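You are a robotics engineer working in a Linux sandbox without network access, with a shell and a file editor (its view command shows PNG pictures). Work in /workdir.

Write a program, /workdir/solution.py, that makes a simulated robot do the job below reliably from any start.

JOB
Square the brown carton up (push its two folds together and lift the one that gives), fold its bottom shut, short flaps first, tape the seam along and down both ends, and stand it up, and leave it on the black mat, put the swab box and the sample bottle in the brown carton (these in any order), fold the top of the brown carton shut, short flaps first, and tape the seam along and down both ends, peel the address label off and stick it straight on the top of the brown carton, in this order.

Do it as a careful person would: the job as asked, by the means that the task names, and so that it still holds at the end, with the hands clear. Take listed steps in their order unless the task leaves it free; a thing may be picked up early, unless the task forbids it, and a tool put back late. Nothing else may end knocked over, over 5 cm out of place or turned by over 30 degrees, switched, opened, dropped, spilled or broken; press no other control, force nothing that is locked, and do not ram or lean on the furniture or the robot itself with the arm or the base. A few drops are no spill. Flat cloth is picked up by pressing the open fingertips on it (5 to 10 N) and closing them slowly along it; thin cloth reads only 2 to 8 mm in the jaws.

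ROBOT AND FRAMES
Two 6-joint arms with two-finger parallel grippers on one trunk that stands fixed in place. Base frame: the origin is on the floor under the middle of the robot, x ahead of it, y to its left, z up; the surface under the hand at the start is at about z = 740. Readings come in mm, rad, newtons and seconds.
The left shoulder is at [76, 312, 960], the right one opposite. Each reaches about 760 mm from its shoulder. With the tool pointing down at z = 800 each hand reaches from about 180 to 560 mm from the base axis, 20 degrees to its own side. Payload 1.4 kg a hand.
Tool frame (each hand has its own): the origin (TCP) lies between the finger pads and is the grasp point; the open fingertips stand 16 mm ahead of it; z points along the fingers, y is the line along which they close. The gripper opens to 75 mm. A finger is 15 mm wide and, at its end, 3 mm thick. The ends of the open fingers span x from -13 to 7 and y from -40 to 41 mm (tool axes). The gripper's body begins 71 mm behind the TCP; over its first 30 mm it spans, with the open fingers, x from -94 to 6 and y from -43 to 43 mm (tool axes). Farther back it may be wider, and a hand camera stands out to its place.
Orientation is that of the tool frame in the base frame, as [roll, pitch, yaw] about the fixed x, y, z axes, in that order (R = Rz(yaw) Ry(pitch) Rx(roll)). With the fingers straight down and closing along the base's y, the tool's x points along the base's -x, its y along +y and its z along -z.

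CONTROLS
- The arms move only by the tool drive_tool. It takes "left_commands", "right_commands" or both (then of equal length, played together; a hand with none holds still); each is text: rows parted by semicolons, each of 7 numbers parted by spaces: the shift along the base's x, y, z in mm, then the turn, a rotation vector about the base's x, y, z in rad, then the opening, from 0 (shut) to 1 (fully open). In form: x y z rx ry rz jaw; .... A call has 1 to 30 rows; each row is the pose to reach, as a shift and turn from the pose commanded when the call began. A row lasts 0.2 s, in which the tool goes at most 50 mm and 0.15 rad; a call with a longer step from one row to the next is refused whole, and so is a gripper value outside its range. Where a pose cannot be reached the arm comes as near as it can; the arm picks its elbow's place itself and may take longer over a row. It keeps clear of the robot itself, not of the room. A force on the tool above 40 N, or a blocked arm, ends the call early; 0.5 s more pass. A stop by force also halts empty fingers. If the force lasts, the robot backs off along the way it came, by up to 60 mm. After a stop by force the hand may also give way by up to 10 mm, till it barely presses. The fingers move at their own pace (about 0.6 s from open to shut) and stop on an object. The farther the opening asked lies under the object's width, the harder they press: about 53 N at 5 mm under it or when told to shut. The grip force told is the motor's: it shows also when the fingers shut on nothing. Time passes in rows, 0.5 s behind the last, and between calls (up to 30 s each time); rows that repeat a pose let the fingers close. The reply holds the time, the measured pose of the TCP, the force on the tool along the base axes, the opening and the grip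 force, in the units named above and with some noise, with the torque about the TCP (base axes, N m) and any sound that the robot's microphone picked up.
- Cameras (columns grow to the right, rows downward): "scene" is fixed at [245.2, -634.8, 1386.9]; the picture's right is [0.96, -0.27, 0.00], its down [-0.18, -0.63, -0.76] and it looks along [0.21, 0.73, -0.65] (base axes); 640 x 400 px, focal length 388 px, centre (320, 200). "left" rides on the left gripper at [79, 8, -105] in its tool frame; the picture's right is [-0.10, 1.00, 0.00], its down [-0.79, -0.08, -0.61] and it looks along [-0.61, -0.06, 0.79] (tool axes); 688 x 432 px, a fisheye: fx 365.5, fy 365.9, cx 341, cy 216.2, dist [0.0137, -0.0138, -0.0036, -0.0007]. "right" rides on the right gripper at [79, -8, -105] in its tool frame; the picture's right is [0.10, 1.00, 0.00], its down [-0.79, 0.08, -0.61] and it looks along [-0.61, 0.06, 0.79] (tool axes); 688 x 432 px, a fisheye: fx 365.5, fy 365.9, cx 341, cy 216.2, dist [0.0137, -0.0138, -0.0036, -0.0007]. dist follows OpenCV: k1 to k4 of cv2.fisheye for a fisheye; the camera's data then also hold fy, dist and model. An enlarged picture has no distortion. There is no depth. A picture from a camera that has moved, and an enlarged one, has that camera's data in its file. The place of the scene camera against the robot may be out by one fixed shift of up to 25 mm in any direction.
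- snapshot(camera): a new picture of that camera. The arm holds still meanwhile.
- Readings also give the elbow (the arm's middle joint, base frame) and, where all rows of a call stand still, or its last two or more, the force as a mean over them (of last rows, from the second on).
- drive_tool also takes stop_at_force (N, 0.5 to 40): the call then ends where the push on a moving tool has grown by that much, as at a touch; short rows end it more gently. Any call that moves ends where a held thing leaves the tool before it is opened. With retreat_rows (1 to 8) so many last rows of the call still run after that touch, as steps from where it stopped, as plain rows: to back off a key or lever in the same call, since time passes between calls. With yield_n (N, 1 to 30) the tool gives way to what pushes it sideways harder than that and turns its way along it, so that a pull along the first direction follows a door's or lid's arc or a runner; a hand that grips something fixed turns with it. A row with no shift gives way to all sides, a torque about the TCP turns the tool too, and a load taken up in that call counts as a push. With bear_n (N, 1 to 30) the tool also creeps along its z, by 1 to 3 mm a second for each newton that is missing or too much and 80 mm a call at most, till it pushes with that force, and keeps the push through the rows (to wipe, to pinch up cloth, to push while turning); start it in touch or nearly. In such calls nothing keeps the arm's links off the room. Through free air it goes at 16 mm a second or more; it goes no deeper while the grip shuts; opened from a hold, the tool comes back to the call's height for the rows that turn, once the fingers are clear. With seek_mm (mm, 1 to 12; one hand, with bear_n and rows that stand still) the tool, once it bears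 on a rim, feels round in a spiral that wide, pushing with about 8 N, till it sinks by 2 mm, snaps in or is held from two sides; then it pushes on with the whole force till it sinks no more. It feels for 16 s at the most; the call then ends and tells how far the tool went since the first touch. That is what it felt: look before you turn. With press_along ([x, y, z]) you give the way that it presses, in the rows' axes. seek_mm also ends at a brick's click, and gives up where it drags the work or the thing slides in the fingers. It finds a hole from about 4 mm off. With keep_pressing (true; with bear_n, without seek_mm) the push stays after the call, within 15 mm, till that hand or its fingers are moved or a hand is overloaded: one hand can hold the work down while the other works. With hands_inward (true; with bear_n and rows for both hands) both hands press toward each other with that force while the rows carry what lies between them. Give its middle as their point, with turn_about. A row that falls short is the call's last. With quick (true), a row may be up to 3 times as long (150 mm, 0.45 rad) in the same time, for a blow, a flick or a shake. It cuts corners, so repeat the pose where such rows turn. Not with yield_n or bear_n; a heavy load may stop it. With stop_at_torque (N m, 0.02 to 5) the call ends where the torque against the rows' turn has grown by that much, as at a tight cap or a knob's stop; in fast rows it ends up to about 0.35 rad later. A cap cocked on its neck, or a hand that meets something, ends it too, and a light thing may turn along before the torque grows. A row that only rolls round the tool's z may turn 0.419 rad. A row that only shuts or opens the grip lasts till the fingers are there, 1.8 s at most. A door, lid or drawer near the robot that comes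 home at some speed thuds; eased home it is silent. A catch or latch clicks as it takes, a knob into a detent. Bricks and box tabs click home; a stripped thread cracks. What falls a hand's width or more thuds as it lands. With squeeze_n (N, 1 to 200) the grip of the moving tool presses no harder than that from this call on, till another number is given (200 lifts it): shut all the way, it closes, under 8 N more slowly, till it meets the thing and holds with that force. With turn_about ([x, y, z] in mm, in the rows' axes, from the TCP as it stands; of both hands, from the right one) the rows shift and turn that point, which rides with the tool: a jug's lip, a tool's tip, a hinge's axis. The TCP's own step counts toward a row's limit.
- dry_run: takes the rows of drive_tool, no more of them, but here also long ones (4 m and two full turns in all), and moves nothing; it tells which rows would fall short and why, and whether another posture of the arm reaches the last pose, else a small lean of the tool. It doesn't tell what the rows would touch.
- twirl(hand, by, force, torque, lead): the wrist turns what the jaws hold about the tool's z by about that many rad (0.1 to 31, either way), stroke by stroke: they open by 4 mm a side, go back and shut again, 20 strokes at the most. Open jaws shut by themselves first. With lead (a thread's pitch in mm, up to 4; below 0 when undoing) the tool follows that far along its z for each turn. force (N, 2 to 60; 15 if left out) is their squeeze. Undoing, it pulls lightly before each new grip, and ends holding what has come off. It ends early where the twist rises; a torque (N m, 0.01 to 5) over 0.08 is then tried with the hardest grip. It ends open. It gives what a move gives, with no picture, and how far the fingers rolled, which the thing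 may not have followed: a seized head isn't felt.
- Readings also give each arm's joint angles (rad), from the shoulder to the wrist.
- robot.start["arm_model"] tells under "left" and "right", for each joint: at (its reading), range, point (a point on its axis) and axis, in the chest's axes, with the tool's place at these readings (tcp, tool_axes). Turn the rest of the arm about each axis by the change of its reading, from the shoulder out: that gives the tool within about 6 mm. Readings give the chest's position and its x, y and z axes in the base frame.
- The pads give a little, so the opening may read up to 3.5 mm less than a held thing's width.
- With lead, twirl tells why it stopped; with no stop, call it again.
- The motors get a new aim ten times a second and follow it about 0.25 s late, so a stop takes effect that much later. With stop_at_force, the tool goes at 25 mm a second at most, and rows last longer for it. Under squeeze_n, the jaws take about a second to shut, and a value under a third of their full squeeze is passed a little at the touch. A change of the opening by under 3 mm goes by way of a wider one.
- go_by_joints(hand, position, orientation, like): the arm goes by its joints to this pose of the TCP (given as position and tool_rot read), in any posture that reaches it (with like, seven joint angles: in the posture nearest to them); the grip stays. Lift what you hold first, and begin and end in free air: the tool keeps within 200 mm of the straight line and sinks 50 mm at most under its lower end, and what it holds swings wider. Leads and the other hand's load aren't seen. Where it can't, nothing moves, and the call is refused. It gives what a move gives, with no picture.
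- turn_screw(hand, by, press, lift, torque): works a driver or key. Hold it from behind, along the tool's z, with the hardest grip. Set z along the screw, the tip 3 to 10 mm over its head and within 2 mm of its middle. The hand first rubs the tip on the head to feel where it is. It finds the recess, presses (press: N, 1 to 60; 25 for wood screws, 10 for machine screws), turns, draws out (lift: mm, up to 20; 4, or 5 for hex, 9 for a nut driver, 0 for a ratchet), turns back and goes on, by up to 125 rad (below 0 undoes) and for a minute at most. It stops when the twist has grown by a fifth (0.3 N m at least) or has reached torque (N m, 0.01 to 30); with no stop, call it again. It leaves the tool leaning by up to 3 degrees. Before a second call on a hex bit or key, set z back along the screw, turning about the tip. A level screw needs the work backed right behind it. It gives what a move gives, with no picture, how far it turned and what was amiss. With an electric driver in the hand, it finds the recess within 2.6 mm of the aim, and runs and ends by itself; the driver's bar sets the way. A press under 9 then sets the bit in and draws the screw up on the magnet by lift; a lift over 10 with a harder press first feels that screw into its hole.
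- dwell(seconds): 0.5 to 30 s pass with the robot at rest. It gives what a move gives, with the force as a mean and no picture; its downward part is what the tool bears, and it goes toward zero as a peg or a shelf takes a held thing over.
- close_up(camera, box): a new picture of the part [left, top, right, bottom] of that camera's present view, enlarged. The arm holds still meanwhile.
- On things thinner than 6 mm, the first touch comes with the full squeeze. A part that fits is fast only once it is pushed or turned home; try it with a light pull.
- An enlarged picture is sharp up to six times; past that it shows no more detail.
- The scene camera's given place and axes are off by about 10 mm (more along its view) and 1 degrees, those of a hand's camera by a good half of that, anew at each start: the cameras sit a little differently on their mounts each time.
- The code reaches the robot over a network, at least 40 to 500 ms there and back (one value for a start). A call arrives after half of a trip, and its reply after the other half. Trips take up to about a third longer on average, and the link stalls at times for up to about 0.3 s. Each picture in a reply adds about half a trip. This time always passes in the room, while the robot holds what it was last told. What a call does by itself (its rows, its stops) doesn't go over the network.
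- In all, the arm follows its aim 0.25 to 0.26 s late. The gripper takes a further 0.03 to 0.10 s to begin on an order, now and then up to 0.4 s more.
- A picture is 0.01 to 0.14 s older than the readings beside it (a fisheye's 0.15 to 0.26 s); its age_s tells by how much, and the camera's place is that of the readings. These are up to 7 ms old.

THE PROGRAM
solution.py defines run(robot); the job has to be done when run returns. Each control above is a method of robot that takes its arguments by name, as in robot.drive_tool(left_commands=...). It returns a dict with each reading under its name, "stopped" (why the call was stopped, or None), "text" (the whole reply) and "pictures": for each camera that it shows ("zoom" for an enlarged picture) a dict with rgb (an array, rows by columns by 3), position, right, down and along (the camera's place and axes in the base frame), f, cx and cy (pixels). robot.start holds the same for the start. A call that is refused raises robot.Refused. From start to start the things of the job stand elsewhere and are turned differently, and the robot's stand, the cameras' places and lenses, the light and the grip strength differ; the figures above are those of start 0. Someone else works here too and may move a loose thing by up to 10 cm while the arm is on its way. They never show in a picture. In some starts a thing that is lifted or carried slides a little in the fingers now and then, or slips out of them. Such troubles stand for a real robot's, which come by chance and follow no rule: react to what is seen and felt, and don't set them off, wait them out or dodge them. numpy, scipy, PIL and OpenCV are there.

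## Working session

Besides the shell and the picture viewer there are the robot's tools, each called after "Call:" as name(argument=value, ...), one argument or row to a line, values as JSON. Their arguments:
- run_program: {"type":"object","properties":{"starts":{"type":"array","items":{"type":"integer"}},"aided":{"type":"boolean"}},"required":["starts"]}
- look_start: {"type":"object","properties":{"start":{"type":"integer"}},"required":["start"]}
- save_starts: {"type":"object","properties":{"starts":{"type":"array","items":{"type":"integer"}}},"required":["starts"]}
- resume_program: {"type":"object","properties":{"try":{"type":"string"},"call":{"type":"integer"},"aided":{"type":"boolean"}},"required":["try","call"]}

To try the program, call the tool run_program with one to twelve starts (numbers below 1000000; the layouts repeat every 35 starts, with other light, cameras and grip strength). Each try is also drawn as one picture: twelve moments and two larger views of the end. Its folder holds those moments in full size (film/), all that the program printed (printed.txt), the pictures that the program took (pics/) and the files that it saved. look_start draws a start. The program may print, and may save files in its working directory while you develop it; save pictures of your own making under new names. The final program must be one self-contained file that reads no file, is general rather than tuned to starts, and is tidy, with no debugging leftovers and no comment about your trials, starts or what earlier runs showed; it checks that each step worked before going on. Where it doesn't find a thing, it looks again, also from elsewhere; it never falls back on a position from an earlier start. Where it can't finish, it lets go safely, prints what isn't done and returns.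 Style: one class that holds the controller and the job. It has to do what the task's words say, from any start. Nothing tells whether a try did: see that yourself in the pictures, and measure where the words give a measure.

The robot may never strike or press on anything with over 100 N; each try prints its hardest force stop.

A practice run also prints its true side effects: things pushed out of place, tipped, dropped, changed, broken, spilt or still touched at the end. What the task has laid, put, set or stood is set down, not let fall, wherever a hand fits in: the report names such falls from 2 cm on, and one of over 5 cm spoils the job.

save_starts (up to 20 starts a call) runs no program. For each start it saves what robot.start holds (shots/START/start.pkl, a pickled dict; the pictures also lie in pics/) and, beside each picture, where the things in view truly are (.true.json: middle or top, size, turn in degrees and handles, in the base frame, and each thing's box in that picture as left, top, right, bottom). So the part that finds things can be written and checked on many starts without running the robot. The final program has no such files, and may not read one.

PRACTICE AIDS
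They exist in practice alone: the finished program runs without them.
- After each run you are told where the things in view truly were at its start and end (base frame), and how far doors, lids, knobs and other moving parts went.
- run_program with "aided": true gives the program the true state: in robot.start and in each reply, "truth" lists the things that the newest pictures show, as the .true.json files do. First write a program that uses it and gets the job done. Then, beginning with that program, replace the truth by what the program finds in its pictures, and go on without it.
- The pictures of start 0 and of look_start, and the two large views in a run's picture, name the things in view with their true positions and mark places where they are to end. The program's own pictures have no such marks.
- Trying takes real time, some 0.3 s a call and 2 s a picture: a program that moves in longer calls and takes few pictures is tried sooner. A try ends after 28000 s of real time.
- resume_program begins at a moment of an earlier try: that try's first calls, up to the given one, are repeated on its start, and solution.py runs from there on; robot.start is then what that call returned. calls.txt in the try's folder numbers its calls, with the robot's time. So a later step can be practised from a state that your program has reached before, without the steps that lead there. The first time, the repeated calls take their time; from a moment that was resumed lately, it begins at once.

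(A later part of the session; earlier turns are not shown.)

```bash
cd /workdir; N=200 ./logs | head -90
```

```text
== 069_start3
123 locate gun (304 -234 -69) (1.7 0.7 0.7) 0.8 1.0 C=[397 -76 863] y-86 t90 BB=52 FB=52 LB=88 LW~87 RB=89
125 locate gun (305 -235 -69) (0.9 -1.4 0.1) 0.8 1.0 C=[397 -76 863] y-86 t90 BB=52 FB=52 LB=88 LW~87 RB=89
127 grip gun 22 l(362 -55 995) F(-1 1 0) r(270 -193 750) F(1 1 1) C=[397 -76 863] y-86 t90 BB=52 FB=52 LB=88 LW~87 RB=89
133 hold (1.0 0.2 4) l(468 -72 912) F(0 0 20) r(504 -338 1019) F(-1 1 -3) C=[396 -76 863] y-86 t90 BB=90 FB=90 LB=90 LW~87 RB=90
134 roll -136 860 62 (0.3 -0.1 -0.8)  l(468 -72 912) F(0 0 21) r(503 -326 1014) F(0 -1 -3) C=[396 -76 863] y-86 t90 BB=90 FB=90 LB=90 LW~87 RB=90
135 roll -136 860 62 (-0.5 -0.1 0.1)  l(468 -72 912) F(1 0 21) r(504 -326 1013) F(-1 0 -4) C=[396 -76 863] y-86 t90 BB=90 FB=90 LB=90 LW~87 RB=90
136 roll -116 860 62 (-3 -2.2 -4) heard: rip l(468 -72 912) F(0 0 21) r(503 -308 1014) F(-2 -8 -4) C=[396 -76 863] y-86 t90 BB=90 FB=90 LB=90 LW~87 RB=90
137 roll -116 880 62 (-2.9 -2.4 -3) heard: rip l(468 -72 912) F(0 -1 21) r(501 -308 1034) F(1 -6 -6) C=[396 -76 863] y-86 t90 BB=90 FB=90 LB=90 LW~87 RB=90
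138 roll -116 903 62 (-4 -2.5 -4) heard: rip l(468 -72 912) F(0 -1 22) r(501 -308 1057) F(-4 -4 -5) C=[396 -76 863] y-86 t90 BB=90 FB=90 LB=90 LW~87 RB=90
139 roll -118 916 62 (-3 -3 -4)  l(468 -72 912) F(0 1 22) r(499 -309 1071) F(-1 1 -5) C=[396 -76 863] y-86 t90 BB=90 FB=90 LB=90 LW~87 RB=90
140 roll -116 938 62 (-0.9 -1.5 -1.3)  l(468 -72 912) F(1 0 22) r(498 -308 1091) F(0 0 -6) C=[396 -76 863] y-86 t90 BB=90 FB=90 LB=90 LW~87 RB=90
141 roll -90 938 62 (10 -10 3)  l(468 -72 912) F(0 0 22) r(494 -276 1082) F(2 -1 -4) C=[396 -76 863] y-86 t90 BB=90 FB=90 LB=90 LW~87 RB=90
142 roll -88 928 62 (6 -1.8 5) heard: rip l(468 -72 912) F(0 0 21) r(498 -280 1073) F(0 -1 3) C=[396 -76 863] y-86 t90 BB=90 FB=90 LB=90 LW~87 RB=90
143 roll -58 928 62 (-2.1 2.1 5) heard: rip l(468 -72 912) F(0 0 21) r(502 -254 1074) F(1 0 2) C=[396 -76 863] y-86 t90 BB=90 FB=90 LB=90 LW~87 RB=90
146 roll -28 928 75 (-6 -7 4) heard: rip l(253 392 1017) F(0 1 1) r(503 -181 1097) F(-3 -1 2) C=[396 -76 863] y-86 t90 BB=90 FB=90 LB=90 LW~87 RB=90
147 roll 1.5 928 90 (-10 -9 3) heard: rip l(253 392 1017) F(0 0 0) r(498 -107 1114) F(-1 -2 2) C=[396 -76 863] y-86 t90 BB=90 FB=90 LB=90 LW~87 RB=90
148 roll 32 928 105 (-13 -9 2.0) heard: rip l(253 392 1017) F(1 0 -1) r(493 -31 1121) F(-2 -1 2) C=[396 -76 863] y-86 t90 BB=90 FB=90 LB=90 LW~87 RB=90
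149 roll 62 928 120 (-14 -1.5 1.0) heard: rip l(253 392 1017) F(1 0 0) r(488 41 1116) F(-1 -5 1) C=[396 -76 863] y-86 t90 BB=90 FB=90 LB=90 LW~87 RB=90
150 roll 92 928 130 (-11 2.1 0.7) heard: rip l(253 392 1017) F(1 0 0) r(481 102 1104) F(0 0 6) C=[396 -75 864] y-86 t90 BB=90 FB=90 LB=90 LW~87 RB=90
151 roll 94 932 135 (-2.0 11 0.8)  l(253 392 1017) F(1 0 0) r(475 117 1094) F(-2 -3 -5) C=[396 -76 863] y-86 t90 BB=90 FB=90 LB=90 LW~87 RB=90
152 roll 124 932 140 (-6 -4 1.4)  l(253 392 1017) F(1 1 0) r(474 172 1087) F(-2 -4 -4) C=[396 -76 863] y-86 t90 BB=90 FB=90 LB=90 LW~87 RB=90
153 roll 124 906 160 (-1.2 5 2.9)  l(253 392 1017) F(0 0 0) r(472 210 1009) F(-1 -5 -4) C=[396 -76 863] y-86 t90 BB=90 FB=90 LB=90 LW~87 RB=90
153 plan 160 (-0.9 1.3 -40 37 -3.0) 35
158 hold (6 -3 4) l(462 -68 912) F(0 0 22) r(472 210 1009) F(-1 -3 -4) C=[398 -76 863] y-86 t90 BB=90 FB=90 LB=90 LW~87 RB=90
159 roll 116 903 160 (2.9 9 -5) heard: rip l(463 -68 912) F(0 2 22) r(473 202 1007) F(0 3 -4) C=[398 -76 863] y-86 t90 BB=90 FB=90 LB=90 LW~87 RB=90
160 roll 116 888 160 (2.1 9 -5) heard: rip l(463 -68 912) F(0 0 21) r(474 202 993) F(0 4 -3) C=[398 -76 863] y-86 t90 BB=90 FB=90 LB=90 LW~87 RB=90
161 roll 116 871 160 (0.6 9 -2.2) heard: rip l(463 -68 912) F(0 1 22) r(476 202 972) F(0 5 -4) C=[398 -76 863] y-86 t90 BB=90 FB=90 LB=90 LW~87 RB=90
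162 roll 124 866 160 (-5 2.3 1.7)  l(462 -68 912) F(0 0 22) r(476 216 966) F(-2 -5 -3) C=[398 -76 863] y-86 t90 BB=90 FB=90 LB=90 LW~87 RB=90
163 roll 124 852 160 (-2.8 -1.6 5)  l(462 -68 912) F(-1 0 22) r(473 218 951) F(-2 -4 -4) C=[398 -76 863] y-86 t90 BB=90 FB=90 LB=90 LW~87 RB=90
166 roll 128 856 140 (2.2 10 -6)  l(254 391 1016) F(2 0 1) r(471 172 1010) F(2 3 -5) C=[397 -76 863] y-85 t90 BB=90 FB=90 LB=90 LW~87 RB=90
167 roll 128 856 130 (1.2 4 -2.4)  l(254 391 1016) F(1 2 0) r(473 151 1026) F(2 3 -4) C=[397 -76 863] y-85 t90 BB=90 FB=90 LB=90 LW~87 RB=90
168 roll 128 856 120 (0.9 1.9 -0.3)  l(254 391 1016) F(0 0 1) r(475 123 1038) F(1 2 -4) C=[397 -76 863] y-85 t90 BB=90 FB=90 LB=90 LW~87 RB=90
169 roll 128 856 110 (-0.7 -3 -1.5)  l(254 391 1016) F(2 1 0) r(478 93 1049) F(2 4 -4) C=[397 -81 863] y-84 t90 BB=90 FB=90 LB=90 LW~87 RB=90
170 roll 128 856 100 (-0.2 -1.6 -1.3)  l(254 390 1016) F(0 1 0) r(479 57 1052) F(2 3 -4) C=[ 399 -104  863] y-83 t90 BB=90 FB=90 LB=90 LW~87 RB=90
171 roll 166 866 100 (-0.3 1.3 -0.7)  l(254 391 1016) F(1 0 2) r(477 92 1061) F(-2 -2 -4) C=[ 399 -104  863] y-83 t90 BB=90 FB=90 LB=90 LW~87 RB=90
   [172] heard: snap
172 roll 166 961 100 (-1.3 -0.3 2.7) heard: snap l(254 390 1016) F(1 0 1) r(479 94 1153) F(0 1 -5) C=[ 399 -104  863] y-83 t90 BB=90 FB=90 LB=90 LW~87 RB=90
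178 put gun (302 -234 -70) l(254 390 1016) F(1 1 0) r(270 -193 819) F(0 0 -2) C=[ 399 -104  863] y-83 t90 BB=90 FB=90 LB=90 LW~87 RB=90
182 see tall (471 -103 7) (72 67) (1.0 0.6) C=[ 400 -104  863] y-83 t90 BB=90 FB=90 LB=90 LW=87 RB=90
DONE 6 tape the bottom call 182 time 381.0
182 plan (448 -42 5) 25
182 plan (470 -72 6) (25 10) 39
186 carry 5 l(415 1.8 845) F(-2 6 0) r(441 -204 846) F(3 -7 0) C=[ 401 -102  864] y-83 t90 BB=90 FB=90 LB=90 LW=87 RB=90
187 carry 8 l(448 30 907) F(-1 5 -1) r(473 -176 907) F(-1 -6 -1) C=[487 -68 914] y-83 t149 BB=90 FB=90 LB=90 LW=87 RB=90
188 carry 9 l(448 30 864) F(-2 8 3) r(473 -176 864) F(1 -6 2) C=[479 -69 887] y-83 t180 BB=90 FB=90 LB=90 LW=87 RB=90
189 carry None l(447 58 907) F(-1 0 0) r(476 -203 907) F(0 0 -1) C=[479 -69 887] y-83 t180 BB=90 FB=90 LB=90 LW=87 RB=90
193 see lying (446 -75 7) (87 94) (1.0 0.9) C=[479 -69 887] y-83 t180 BB=90 FB~90 LB=90 LW=87 RB~90
193 plan (448 -42 5) (25 10) 50
197 carry 5 l(431 35 789) F(-3 6 0) r(458 -171 788) F(2 -6 -2) C=[479 -59 888] y-84 t180 BB=90 FB~90 LB=90 LW=87 RB~90
198 carry 8 l(414 60 852) F(-1 6 0) r(434 -147 852) F(-2 -7 0) C=[513 -31 795] y-85 t80 BB=90 FB~90 LB=90 LW=87 RB~90
199 carry 9 l(413 59 835) F(-2 7 3) r(434 -147 833) F(1 -8 0) C=[521 -30 795] y-85 t90 BB=90 FB~90 LB=90 LW=87 RB~90
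200 carry None l(411 87 877) F(0 0 -1) r(436 -176 877) F(-1 0 -2) C=[520 -30 794] y-85 t90 BB=90 FB~90 LB=90 LW=87 RB~90
204 see tall (449 -40 4) (93 87) (1.0 0.8) C=[520 -31 794] y-85 t90 BB=90 FB=90 LB=90 LW=87 RB=90
DONE 7 stand the carton up call 204 time 434.0
calls 204 cpu 15 time 434.0
```

```bash
cd /workdir; ls; wc -l src/*.py; cat res build
```

```text
build
dev
last
logs
pics
res
runs
shots
solution.py
src
start0
view
  367 src/a_base.py
   88 src/b_things.py
  463 src/c_core.py
   86 src/d0_survey.py
  162 src/d1_square.py
  123 src/d2_pick.py
  119 src/d3_carry.py
   85 src/d4_fold.py
   94 src/d5_tape.py
  106 src/d6_load.py
   31 src/d9_work.py
    3 src/e_run.py
   22 src/hook.py
   74 src/z_dev.py
 1823 total
#!/bin/bash
# res RUN FIRST [LAST]: dev build that resumes from the checkpoint before step FIRST of that run ("-" = from the start)
cd /workdir
if [ "$1" = - ]; then P=None; F=0; else D=$(ls -d runs/$1* | head -1); P="'/workdir/$D/step$(($2-1)).pkl'"; F=$2; python3 -c "
import pickle; print('${D##*/}','call',pickle.load(open($P,'rb'))['n'])"; fi
sed "1s|.*|RESUME, FIRST, LAST = $P, $F, ${3:-99}|" src/hook.py > /tmp/hook.py; ./build /tmp/hook.py
#!/bin/bash
# build [hook.py] : dev build with the hook file appended; "final" builds the clean program
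cd /workdir
if [ "$1" = final ]; then cat src/[a-e]*_*.py > solution.py; else cat src/[a-e]*_*.py src/z_dev.py ${1:-src/hook.py} > solution.py; fi
python3 -c "import ast;ast.parse(open('solution.py').read())" && wc -l solution.py
```

```bash
cd /workdir; cat src/a_base.py src/b_things.py
```

```text
"""Squares, tapes, fills and labels a carton with two arms, guided by the hand cameras.

Lengths are in mm, angles in degrees and forces in N.  The arms' readings are off by some
degrees, so every picture also serves to calibrate them against the edges of the mat.  A place
is (x, y, yaw) on the table.  The carton is worked on with its seam along the base's y.
"""
from types import SimpleNamespace

import cv2
import numpy as np
from scipy.sparse.csgraph import dijkstra
from scipy.spatial.distance import cdist
from scipy.spatial.transform import Rotation

# ----------------------------------------------------------------------------- geometry

X, Y, Z = np.eye(3)
ZERO = np.zeros(3)
DOWN = np.diag([-1.0, 1.0, -1.0])


def vec(*parts):
    return np.stack(np.broadcast_arrays(*parts), -1).astype(float)


def norm(v):
    return np.linalg.norm(v, axis=-1)


def unit(v):
    return v / (norm(v)[..., None] + 1e-12)


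def sin(angle):
    return np.sin(np.radians(angle))


def cos(angle):
    return np.cos(np.radians(angle))


def atan(y, x):
    return np.degrees(np.arctan2(y, x))


def wrap(angle, period=360):
    return (angle + period / 2) % period - period / 2


def about(axis, angle):
    R = np.zeros(np.shape(angle) + (3, 3))
    i, j = (axis + 1) % 3, (axis + 2) % 3
    R[..., axis, axis] = 1
    R[..., i, i] = R[..., j, j] = cos(angle)
    R[..., j, i], R[..., i, j] = sin(angle), -sin(angle)
    return R


def rx(angle):
    return about(0, angle)


def ry(angle):
    return about(1, angle)


def rz(angle):
    return about(2, angle)


def spin(vector):
    return Rotation.from_rotvec(np.radians(vector)).as_matrix()


def spin_of(R):
    return np.degrees(Rotation.from_matrix(R).as_rotvec())


def back(R):
    return np.swapaxes(R, -1, -2)


def grid(*axes):
    return np.stack(np.meshgrid(*axes, indexing="ij"), -1).reshape(-1, len(axes)).astype(float)


def at(place, point):
    """Where a point of a thing lies when the thing is at that place."""
    place = np.asarray(place, float)
    return place * (1, 1, 0) + (rz(place[..., 2]) @ np.asarray(point, float)[..., None])[..., 0]


def block(length, width, low, high, x=0.0, y=0.0):
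    """Corners of a box: the lower ring, then the upper ring."""
    ring = [(x + a * length / 2, y + b * width / 2) for a, b in ((-1, -1), (1, -1), (1, 1), (-1, 1))]
    return np.array([(*corner, z) for z in (low, high) for corner in ring])


def drum(radius, low, high, x=0.0, y=0.0):
    ring = np.arange(0, 360, 30)
    return np.vstack([vec(x + 1.02 * radius * cos(ring), y + 1.02 * radius * sin(ring), z) for z in (low, high)])


def solid(place, corners):
    """The box round these corners, as an obstacle: centre, half sizes, axes."""
    low, high = corners.min(0), corners.max(0)
    return at(place, (low + high) / 2), (high - low) / 2, rz(place[2])


def box_gap(centres, radii, solids):
    """The least gap between a set of balls (last axis) and the solids."""
    gap = np.full(centres.shape[:-2], np.inf)
    for middle, half, axes in solids:
        out = np.abs((centres - middle) @ axes) - half
        distance = norm(np.maximum(out, 0)) + np.minimum(out.max(-1), 0)
        gap = np.minimum(gap, (distance - radii).min(-1))
    return gap


def climb(score, centre, spread, rng, first=1200, rounds=11):
    """Maximises a score of many guesses at once, by a narrowing random search."""
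    spread = np.asarray(spread, float)
    guesses = np.vstack([centre, centre + spread * rng.uniform(-1, 1, (first, len(spread)))])
    for step in 0.2 * 0.62 ** np.arange(rounds):
        best = guesses[np.argsort(-score(guesses))[:10]]
        moved = np.repeat(best, 10, axis=0) + step * spread * rng.normal(size=(100, len(spread)))
        guesses = np.vstack([best, moved])
    scores = score(guesses)
    return guesses[scores.argmax()], scores.max()


def slopes(function, x):
    value = function(x)
    return value, np.stack([(function(x + step) - value) / 0.01 for step in 0.01 * np.eye(len(x))], 1)


# ----------------------------------------------------------------------------- the arms

SIDES = {"left": 1, "right": -1}
LOWEST = np.array([-140.0, -88, 2, -88, -88, -118])
HIGHEST = np.array([140.0, 118, 175, 88, 88, 118])
STIFFNESS = np.array([300, 350, 350, 14, 13, 8]) * 1000 * np.pi / 180  # N mm a degree
SWEEP = np.array([7, 7, 6, 4, 3, 2])  # about how far a degree of each joint moves the hand
UPPER_ARM, FOREARM, FOREARM_BEND, WRIST = 264.0, 252.2, 13.76, 74.0
FLANGE = vec(44, 0, 166.5)  # from the wrist's centre to the TCP
TIP = vec(1.5, 0, 16)  # the middle of the shut fingertips
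CORNER = vec(7, 0, 16)  # their corner at the camera's side
APEXES = vec(6, (-39, 39), 14.5)  # the open fingertips' outermost corners, as the camera sees them
NO_FIX = np.zeros(18)  # a fix holds joint offsets, the foot's shift and turn, the camera's shift and turn
FIX_SPREAD = np.repeat([2.5, 3, 0.8, 6, 0.8], [6, 3, 3, 3, 3])
PLAY = np.repeat([1.0, 0.25], 3)  # what a fix cannot tell of a camera's pose


def forward(side, fix, q):
    """The tool's pose (p, R), the joints' origins and their axes."""
    a, b, c, d, e, f = np.moveaxis(q + fix[:6], -1, 0)
    swing = spin(fix[9:12]) @ rz(a)
    wrist = swing @ ry(b + c + d - 180)
    R = wrist @ rx(e) @ DOWN @ rz(f)
    foot = vec(60, 300 * side, 960) + fix[6:9] + 0 * swing[..., 0]
    shoulder = foot + 20 * swing[..., 0]
    elbow = shoulder + UPPER_ARM * (swing @ ry(b))[..., 2]
    knuckle = elbow + FOREARM * (swing @ ry(b + c - FOREARM_BEND))[..., 2]
    centre = knuckle - WRIST * wrist[..., 2]
    axes = [swing[..., 2]] + [swing[..., 1]] * 3 + [wrist[..., 0], R[..., 2]]
    origins = [foot, shoulder, elbow, knuckle, centre, centre]
    return SimpleNamespace(p=centre + R @ FLANGE, R=R, origins=np.stack(origins, -2), axes=np.stack(axes, -2))


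def inverse(side, fix, p, R):
    """The joint readings for a tool pose, and how many degrees they keep from their limits."""
    foot = spin(fix[9:12])
    centre = (p - R @ FLANGE - vec(60, 300 * side, 960) - fix[6:9]) @ foot
    a = atan(centre[..., 1], centre[..., 0])
    local = back(foot @ rz(a)) @ R
    e = np.degrees(np.arcsin(np.clip(local[..., 1, 2], -1, 1)))
    pitch = wrap(atan(-local[..., 0, 2], -local[..., 2, 2]) + 60) - 60
    roll = back(ry(pitch) @ rx(e) @ DOWN) @ local
    out = np.hypot(centre[..., 0], centre[..., 1]) - 20 + WRIST * sin(pitch)
    up = centre[..., 2] + WRIST * cos(pitch)
    fold = (out ** 2 + up ** 2 - UPPER_ARM ** 2 - FOREARM ** 2) / (2 * UPPER_ARM * FOREARM)
    bend = np.degrees(np.arccos(np.clip(fold, -1, 1)))
    b = atan(out, up) - atan(FOREARM * sin(bend), UPPER_ARM + FOREARM * cos(bend))
    c = bend + FOREARM_BEND
    q = vec(a, b, c, pitch + 180 - b - c, e, atan(roll[..., 1, 0], roll[..., 0, 0])) - fix[:6]
    slack = np.minimum(q - LOWEST, HIGHEST - q).min(-1)
    return q, np.minimum(slack, 150 * (0.985 - fold))


def hand_balls(jaw):
    """Balls (x, y, z, radius) that fill the gripper and its camera, in the tool's frame."""
    fingers = ((13, -2, 5, 2.5), (0, -13, 4, 4), (-18, -27, 3, 5.5), (-36, -40, 0, 8), (-52, -70, -2, 11))
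    balls = [(x, side * (37.5 * jaw + radius), z, radius)
             for side in (1, -1) for z, low, high, radius in fingers
             for x in np.linspace(low, high, 2 + (high - low > 25))]
    balls += [(x, y, -76, 17) for x in (-79, -54, -29, -4) for y in (-27, 0, 27)]
    balls += [(-40, 0, z, 30) for z in (-110, -145)] + [(-78, 0, -100, 16)]
    balls += [(x, 0, -125, 9) for x in (10, 35, 60)] + [(93, 0, -122, 18)]
    return np.array(balls, float)


def arm_balls(pose, held):
    """Centres and radii of balls that fill an arm in these poses, from the hand to the foot."""
    foot, shoulder, elbow, knuckle, centre = np.moveaxis(pose.origins[..., :5, :], -2, 0)
    links = ((centre, centre - 20 * pose.axes[..., 5, :], 34, 2), (knuckle, centre + 50 * pose.axes[..., 4, :], 34, 2),
             (elbow, knuckle, 40, 6), (shoulder, elbow, 42, 5), (foot - 50 * Z, shoulder, 50, 2))
    centres = [pose.p[..., None, :] + held[:, :3] @ back(pose.R)]
    centres += [np.linspace(start, end, count, axis=-2) for start, end, _, count in links]
    radii = [held[:, 3]] + [np.full(count, radius) for _, _, radius, count in links]
    return np.concatenate(centres, -2), np.concatenate(radii)


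def aim(p, R, jaw=None, force=ZERO, point=TIP):
    """A pose to go to: a point of the tool at p, where it presses with that force."""
    return SimpleNamespace(p=np.asarray(p, float), R=R, jaw=jaw, force=np.asarray(force, float), point=point)


def on(place, p, R, jaw=None, force=ZERO, point=TIP):
    """An aim given in the frame of a thing at that place."""
    return aim(at(place, p), rz(place[..., 2]) @ R, jaw, at(place * Z, force), point)


def shifted(target, by, jaw=None):
    return aim(target.p + by, target.R, target.jaw if jaw is None else jaw, ZERO, target.point)


def pressing(target, force):
    return aim(target.p, target.R, target.jaw, force, target.point)


def over(target, side, height, jaw=None):
    """The aim drawn back along the fingers; far from the shoulder, the hand also leans back toward it."""
    out = (target.p - vec(60, 300 * side, 0)) * (1, 1, 0)
    R = spin(np.cross(unit(out), Z) * height * np.clip((norm(out)[..., None] - 330) / 1000, 0, 0.2)) @ target.R
    return aim(target.p - height * R[..., 2], R, target.jaw if jaw is None else jaw, ZERO, target.point)


def both(way):
    """The aims of both hands, from a function of the side."""
    return {hand: way(side) for hand, side in SIDES.items()}


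def leaning(side, pitch, lean):
    """Fingers down, the hand pitched toward the robot and leaning to its own side."""
    return ry(-pitch) @ rx(-side * lean) @ DOWN


# ----------------------------------------------------------------------------- pictures

FOCAL, WIDTH, HEIGHT = 340.0, 1000, 620  # the pinhole camera that the fisheyes are redrawn as
MIDDLE = vec(WIDTH / 2, HEIGHT / 2)


def project(eye, points):
    local = (points - eye[0]) @ eye[1]
    return MIDDLE + FOCAL * local[..., :2] / np.maximum(local[..., 2:], 10)


def rays(pixels):
    return unit(np.concatenate([(pixels - MIDDLE) / FOCAL, np.ones_like(pixels[..., :1])], -1))


def nudged(eye, change):
    return eye[0] + change[:3], spin(change[3:]) @ eye[1]


def sample(image, pixels):
    pixels = pixels.astype(np.float32)
    return cv2.remap(image, pixels[..., 0], pixels[..., 1], cv2.INTER_LINEAR, borderMode=cv2.BORDER_REPLICATE)


def ramp(value, middle, width):
    return np.clip((value - middle) / width, -1, 1)


def evidence(view, kind):
    """For each pixel, from -1 to 1, whether it shows that colour; 0 where it cannot tell."""
    if kind not in view.maps:
        red, yellow, light = view.red, view.yellow, view.light
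        brown = np.minimum(ramp(red + yellow, 0.24, 0.1), ramp(red, 0.05, 0.06))
        gaudy = ramp(red + yellow, 0.8, 0.15)
        found = {
            "brown": lambda: np.minimum(brown, (1 - gaudy) / 2),
            "gaudy": lambda: np.minimum(gaudy, ramp(red, 0.2, 0.1)),
            "green": lambda: np.minimum(ramp(-red, 0.3, 0.12), ramp(yellow, -0.12, 0.1)),
            "blue": lambda: np.minimum(ramp(-yellow, 0.42, 0.12), ramp(light, -1.5, 0.2)),
            "dark": lambda: np.minimum(ramp(-light, 0.42, 0.2), ramp(-light - 8 * (red + yellow), 1.25, 0.45))
            * (1 - brown) / 2,
            "white": lambda: np.minimum(ramp(light, -0.55, 0.25), ramp(-yellow, 0.035, 0.03)),
        }[kind]()
        view.maps[kind] = np.where(view.hidden, 0, found).astype(np.float32)
    return view.maps[kind]


def cover(view, kind, outlines):
    """The evidence for a colour summed over the silhouettes of prisms, given their corners' pixels."""
    if kind not in view.sums:
        view.sums[kind] = cv2.integral(evidence(view, kind), sdepth=cv2.CV_32F)
    outlines = outlines.astype(np.float32) + 0.5
    count = outlines.shape[1] // 2
    ring, following = np.arange(count), (np.arange(count) + 1) % count
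    starts = outlines[:, None, np.r_[ring, ring + count, ring]]
    spans = outlines[:, None, np.r_[following, following + count, ring + count]] - starts
    cuts = np.linspace(outlines[..., 1].min(1), outlines[..., 1].max(1), 29, axis=1, dtype=np.float32)
    upper, lower = cuts[:, :-1], cuts[:, 1:]
    along = ((upper + lower)[..., None] / 2 - starts[..., 1]) / (spans[..., 1] + 1e-4)
    columns, crossed = starts[..., 0] + along * spans[..., 0], np.abs(along - 0.5) <= 0.5
    left, right = np.where(crossed, columns, 1e4).min(2), np.where(crossed, columns, -1e4).max(2)
    corners = ((right, lower, 1), (left, lower, -1), (right, upper, -1), (left, upper, 1))
    return sum(sign * sample(view.sums[kind], np.stack([np.clip(x, -1, WIDTH), np.clip(y, -1, HEIGHT)], -1))
               for x, y, sign in corners).sum(1)


def match(views, shape, places):
    """How well a shape, a list of (colour, corners, weight), fits the pictures at each place."""
    return sum(weight * cover(view, kind, project(view.eye, at(places[:, None], corners)))
               for view in views for kind, corners, weight in shape)


def fill(views, shape, place):
    """The share of a shape's silhouettes that shows its colours, and the share that is in sight."""
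    right = seen = whole = 0
    for view in views:
        for kind, corners, _ in shape:
            hull = cv2.convexHull(project(view.eye, at(place, corners)).clip(-3000, 3000).astype(np.int32))
            values = evidence(view, kind)[cv2.fillConvexPoly(np.zeros((HEIGHT, WIDTH), np.uint8), hull, 1) > 0]
            right, seen, whole = right + (values > 0).sum(), seen + (values != 0).sum(), whole + cv2.contourArea(hull)
    return right / (seen + 1), seen / (whole + 1)


def rim(length, width, z):
    """Points along the edges of a rectangle, and the edges' outward normals."""
    corners = block(length, width, z, z)[:4]
    spans = np.roll(corners, -1, 0) - corners
    steps = np.linspace(0.03, 0.97, 36)[:, None, None]
    return (corners + steps * spans).reshape(-1, 3), np.tile(unit(np.cross(spans, Z)), (36, 1))


def find_edges(view, eye, points, normals, kind, reach):
    """Seeks a colour's edge near these points; gives which were found, and their planes through the camera."""
    pixels = project(eye, points)
    along = unit(project(eye, points + np.cross(Z, normals)) - pixels)
    across = along[:, ::-1] * (1, -1)
    across *= np.sign(((project(eye, points + normals) - pixels) * across).sum(1))[:, None]
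    offsets = np.arange(-reach - 5, reach + 6)
    line = (pixels[:, None] + offsets[:, None] * across[:, None]).clip(-1, WIDTH)
    colour = sample(evidence(view, kind), line)
    windows = np.lib.stride_tricks.sliding_window_view(colour, 11, axis=1)
    step = np.minimum(windows[..., :3].mean(2), -windows[..., -3:].mean(2))
    sharp = windows[..., :5].mean(2) - windows[..., 6:].mean(2)
    best = np.argmax((step + sharp) * (1 - 0.3 * np.abs(offsets[5:-5]) / reach), 1)
    found = step[np.arange(len(best)), best] > 0.45
    pixels = pixels + across * (best - reach)[:, None]
    profile = sample(view.rgb, (pixels[:, None] + np.arange(-4, 4.1, 0.5)[:, None] * across[:, None]).clip(-1, WIDTH))
    outside = profile[:, -3:].mean(1, keepdims=True)
    contrast = profile[:, :3].mean(1, keepdims=True) - outside
    inside = ((profile - outside) * contrast).sum(2) / ((contrast ** 2).sum(2) + 1e-6)
    pixels = pixels + across * (inside.clip(0, 1).sum(1) / 2 - 4.25)[:, None]
    return found, unit(np.cross(rays(pixels), rays(pixels + along)))


def misfit(eye, points, planes):
    """By about how many pixels the points miss their planes."""
    local = ((points - eye[0])[..., None, :] @ eye[1])[..., 0, :]
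    return FOCAL * (unit(local) * planes).sum(-1)


# ----------------------------------------------------------------------------- the things

TABLE, MAT_TOP = 740.0, 742.0
MAT_SIZE, FLAT_SIZE = (290, 390), (241, 342)
RIMS = {"mat": (*rim(*MAT_SIZE, MAT_TOP), "dark", 1.2), "flat": (*rim(*FLAT_SIZE, 751), "brown", 3.5)}
PLATFORM = solid(ZERO, block(336, 880, 800, 868))
FURNITURE = {  # round the mat
    "rack": block(600, 600, 0, 2000, 355, 680),
    "leaflet": block(300, 500, TABLE, 1010, 370, 0),
    "wall": block(300, 3000, 0, 2000, 520, 0),
    "towel": block(190, 400, TABLE, 798, -25, -615),
    "clutter": block(300, 300, TABLE, 800, 220, -650),
}
END, SIDE, BOARD, FLAP = 103.5, 73.5, 3.5, 70.0  # the carton's half length, half width, board and flaps


def roofed(top):
    """Corners of the carton with its long flaps sprung half open."""
    ring = ((-SIDE, MAT_TOP), (SIDE, MAT_TOP), (SIDE, top), (16, top + 40), (-16, top + 40), (-SIDE, top))
    return np.array([(x, y, z) for y in (-END, END) for x, z in ring])


SHAPES = {
    "mat": [("dark", block(MAT_SIZE[0] + more, MAT_SIZE[1] + more, MAT_TOP, MAT_TOP), weight)
            for more, weight in ((0, 2.1), (20, -1), (-20, -1))],
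    "flat": [("brown", block(*FLAT_SIZE, 745, 751), 1)],
    "standing tube": [("brown", block(2 * SIDE, 2 * END, MAT_TOP, 983), 1)],
    "tall": [("brown", block(2 * SIDE, 2 * END, MAT_TOP, 916), 1)],
    "lying": [("brown", block(174, 2 * END, MAT_TOP, 889), 1)],
    "shut": [("brown", block(2 * SIDE, 2 * END, MAT_TOP, 849), 1)],
    "tall roofed": [("brown", roofed(916), 1)],
    "roofed": [("brown", roofed(849), 1)],
    "box": [("green", block(105, 45, TABLE, 780), 1)],
    "bottle": [("blue", drum(19, 798, 814), 1)],
    "gun": [("gaudy", block(120, 22, 755, 783, -93, -17), 1), ("gaudy", drum(55, 745, 795, 37, 7.5), 1)],
    "label": [("white", block(114, 76, 815, 815), 1), ("dark", block(118, 120, TABLE, 814, 26), 1),
              ("dark", block(114, 76, 815, 815), -2)],
}
HAUNTS = {  # the hand that handles a thing, and the middle and spread of its places round the mat
    "gun": ("right", (50, -320, 0), (170, 130, 180)),
    "box": ("left", (0, 240, 0), (230, 160, 90)),
    "bottle": ("left", (20, 210, 0), (250, 190, 0)),
    "label": ("left", (130, 270, 0), (130, 110, 50)),
}
BULK = {
    "label": [block(118, 120, TABLE, 816, 26), block(114, 76, 811, 816)],
    "bottle": [drum(23, TABLE, 814)],
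    "gun": [block(130, 24, TABLE, 785, -88, -17), block(112, 112, TABLE, 798, 37, 7.5),
            block(65, 48, TABLE, 798, 122, -40)],
}
BALLS = {  # balls that fill the things that are carried
    "gun": np.array([(x, -17, 769, 17) for x in range(-140, -30, 20)] + [(105, -30, 769, 22)]
                    + [(37 + 30 * cos(a), 7.5 + 30 * sin(a), 769, 30) for a in range(0, 360, 45)]
                    + [(141, -50, z, 12.5) for z in (754, 769, 784)] + [(125, -30, z, 7) for z in (749, 769, 789)]),
    "box": grid((-32, 0, 32), [0], [760], [29]),
    "bottle": grid([0], [0], (764, 792), [28]),
    "label": grid((-25, 5, 37), (-18, 18), [812], [22]),
}
GRIPS = {  # the fingers' opening before the grip, their squeeze, and the width that they then read
    "gun": (0.7, 200, 20), "box": (0.82, 25, 44), "bottle": (0.82, 25, 37),
}
SQUARING_HANDS = (0, 0, 30, 28), (-40, 0, 16, 16), (40, 25, 35, 30)  # liked, least and most
HANDLES = {"box": 775 * Z, "bottle": 812 * Z}  # where the TCP is in the grip
BY_THE_BUTT = vec(-75, -17, 766), DOWN  # the two grips on the gun's handle
BY_THE_NECK = vec(-52, -17, 766), rz(180) @ DOWN
GUN_WEIGHT, GUN_BALANCE = 4.3, vec(10, -5, 769)
ROLLER, ROLLER_RADIUS = (vec(141, -50, 769) - BY_THE_NECK[0]) @ BY_THE_NECK[1], 12.5  # in the tool's frame


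def lying_tube(angle):
    """Corners of the carton opened by that angle, about the middle of the long wall that it lies on."""
    lean, rise = 140 * cos(angle), 140 * sin(angle) + 2 * BOARD
    ring = ((-END, 0 * rise), (END, 0 * rise), (END - lean, rise), (-END - lean, rise))
    return np.stack([vec(x, y, MAT_TOP + z) for x in (-120.5, 120.5) for y, z in ring], -2)


def standing_tube(angle):
    """Corners of the same when it stands on its top flaps, about its middle."""
    return np.stack([vec(x * sin(angle), y - x * cos(angle), z)
                     for x, y, z in block(2 * SIDE, 2 * END, MAT_TOP, 983)], -2)


def pinch(place, side, point, pitch, off=0, force=0):
    """A shut hand on an end wall of the carton, which it touches with one corner only, so that the carton can pivot."""
    R = leaning(side, pitch, 38) @ rz(-20 * side)
    return on(place, point + side * (END + off) * Y, R, 0, -side * force * Y, CORNER)
```

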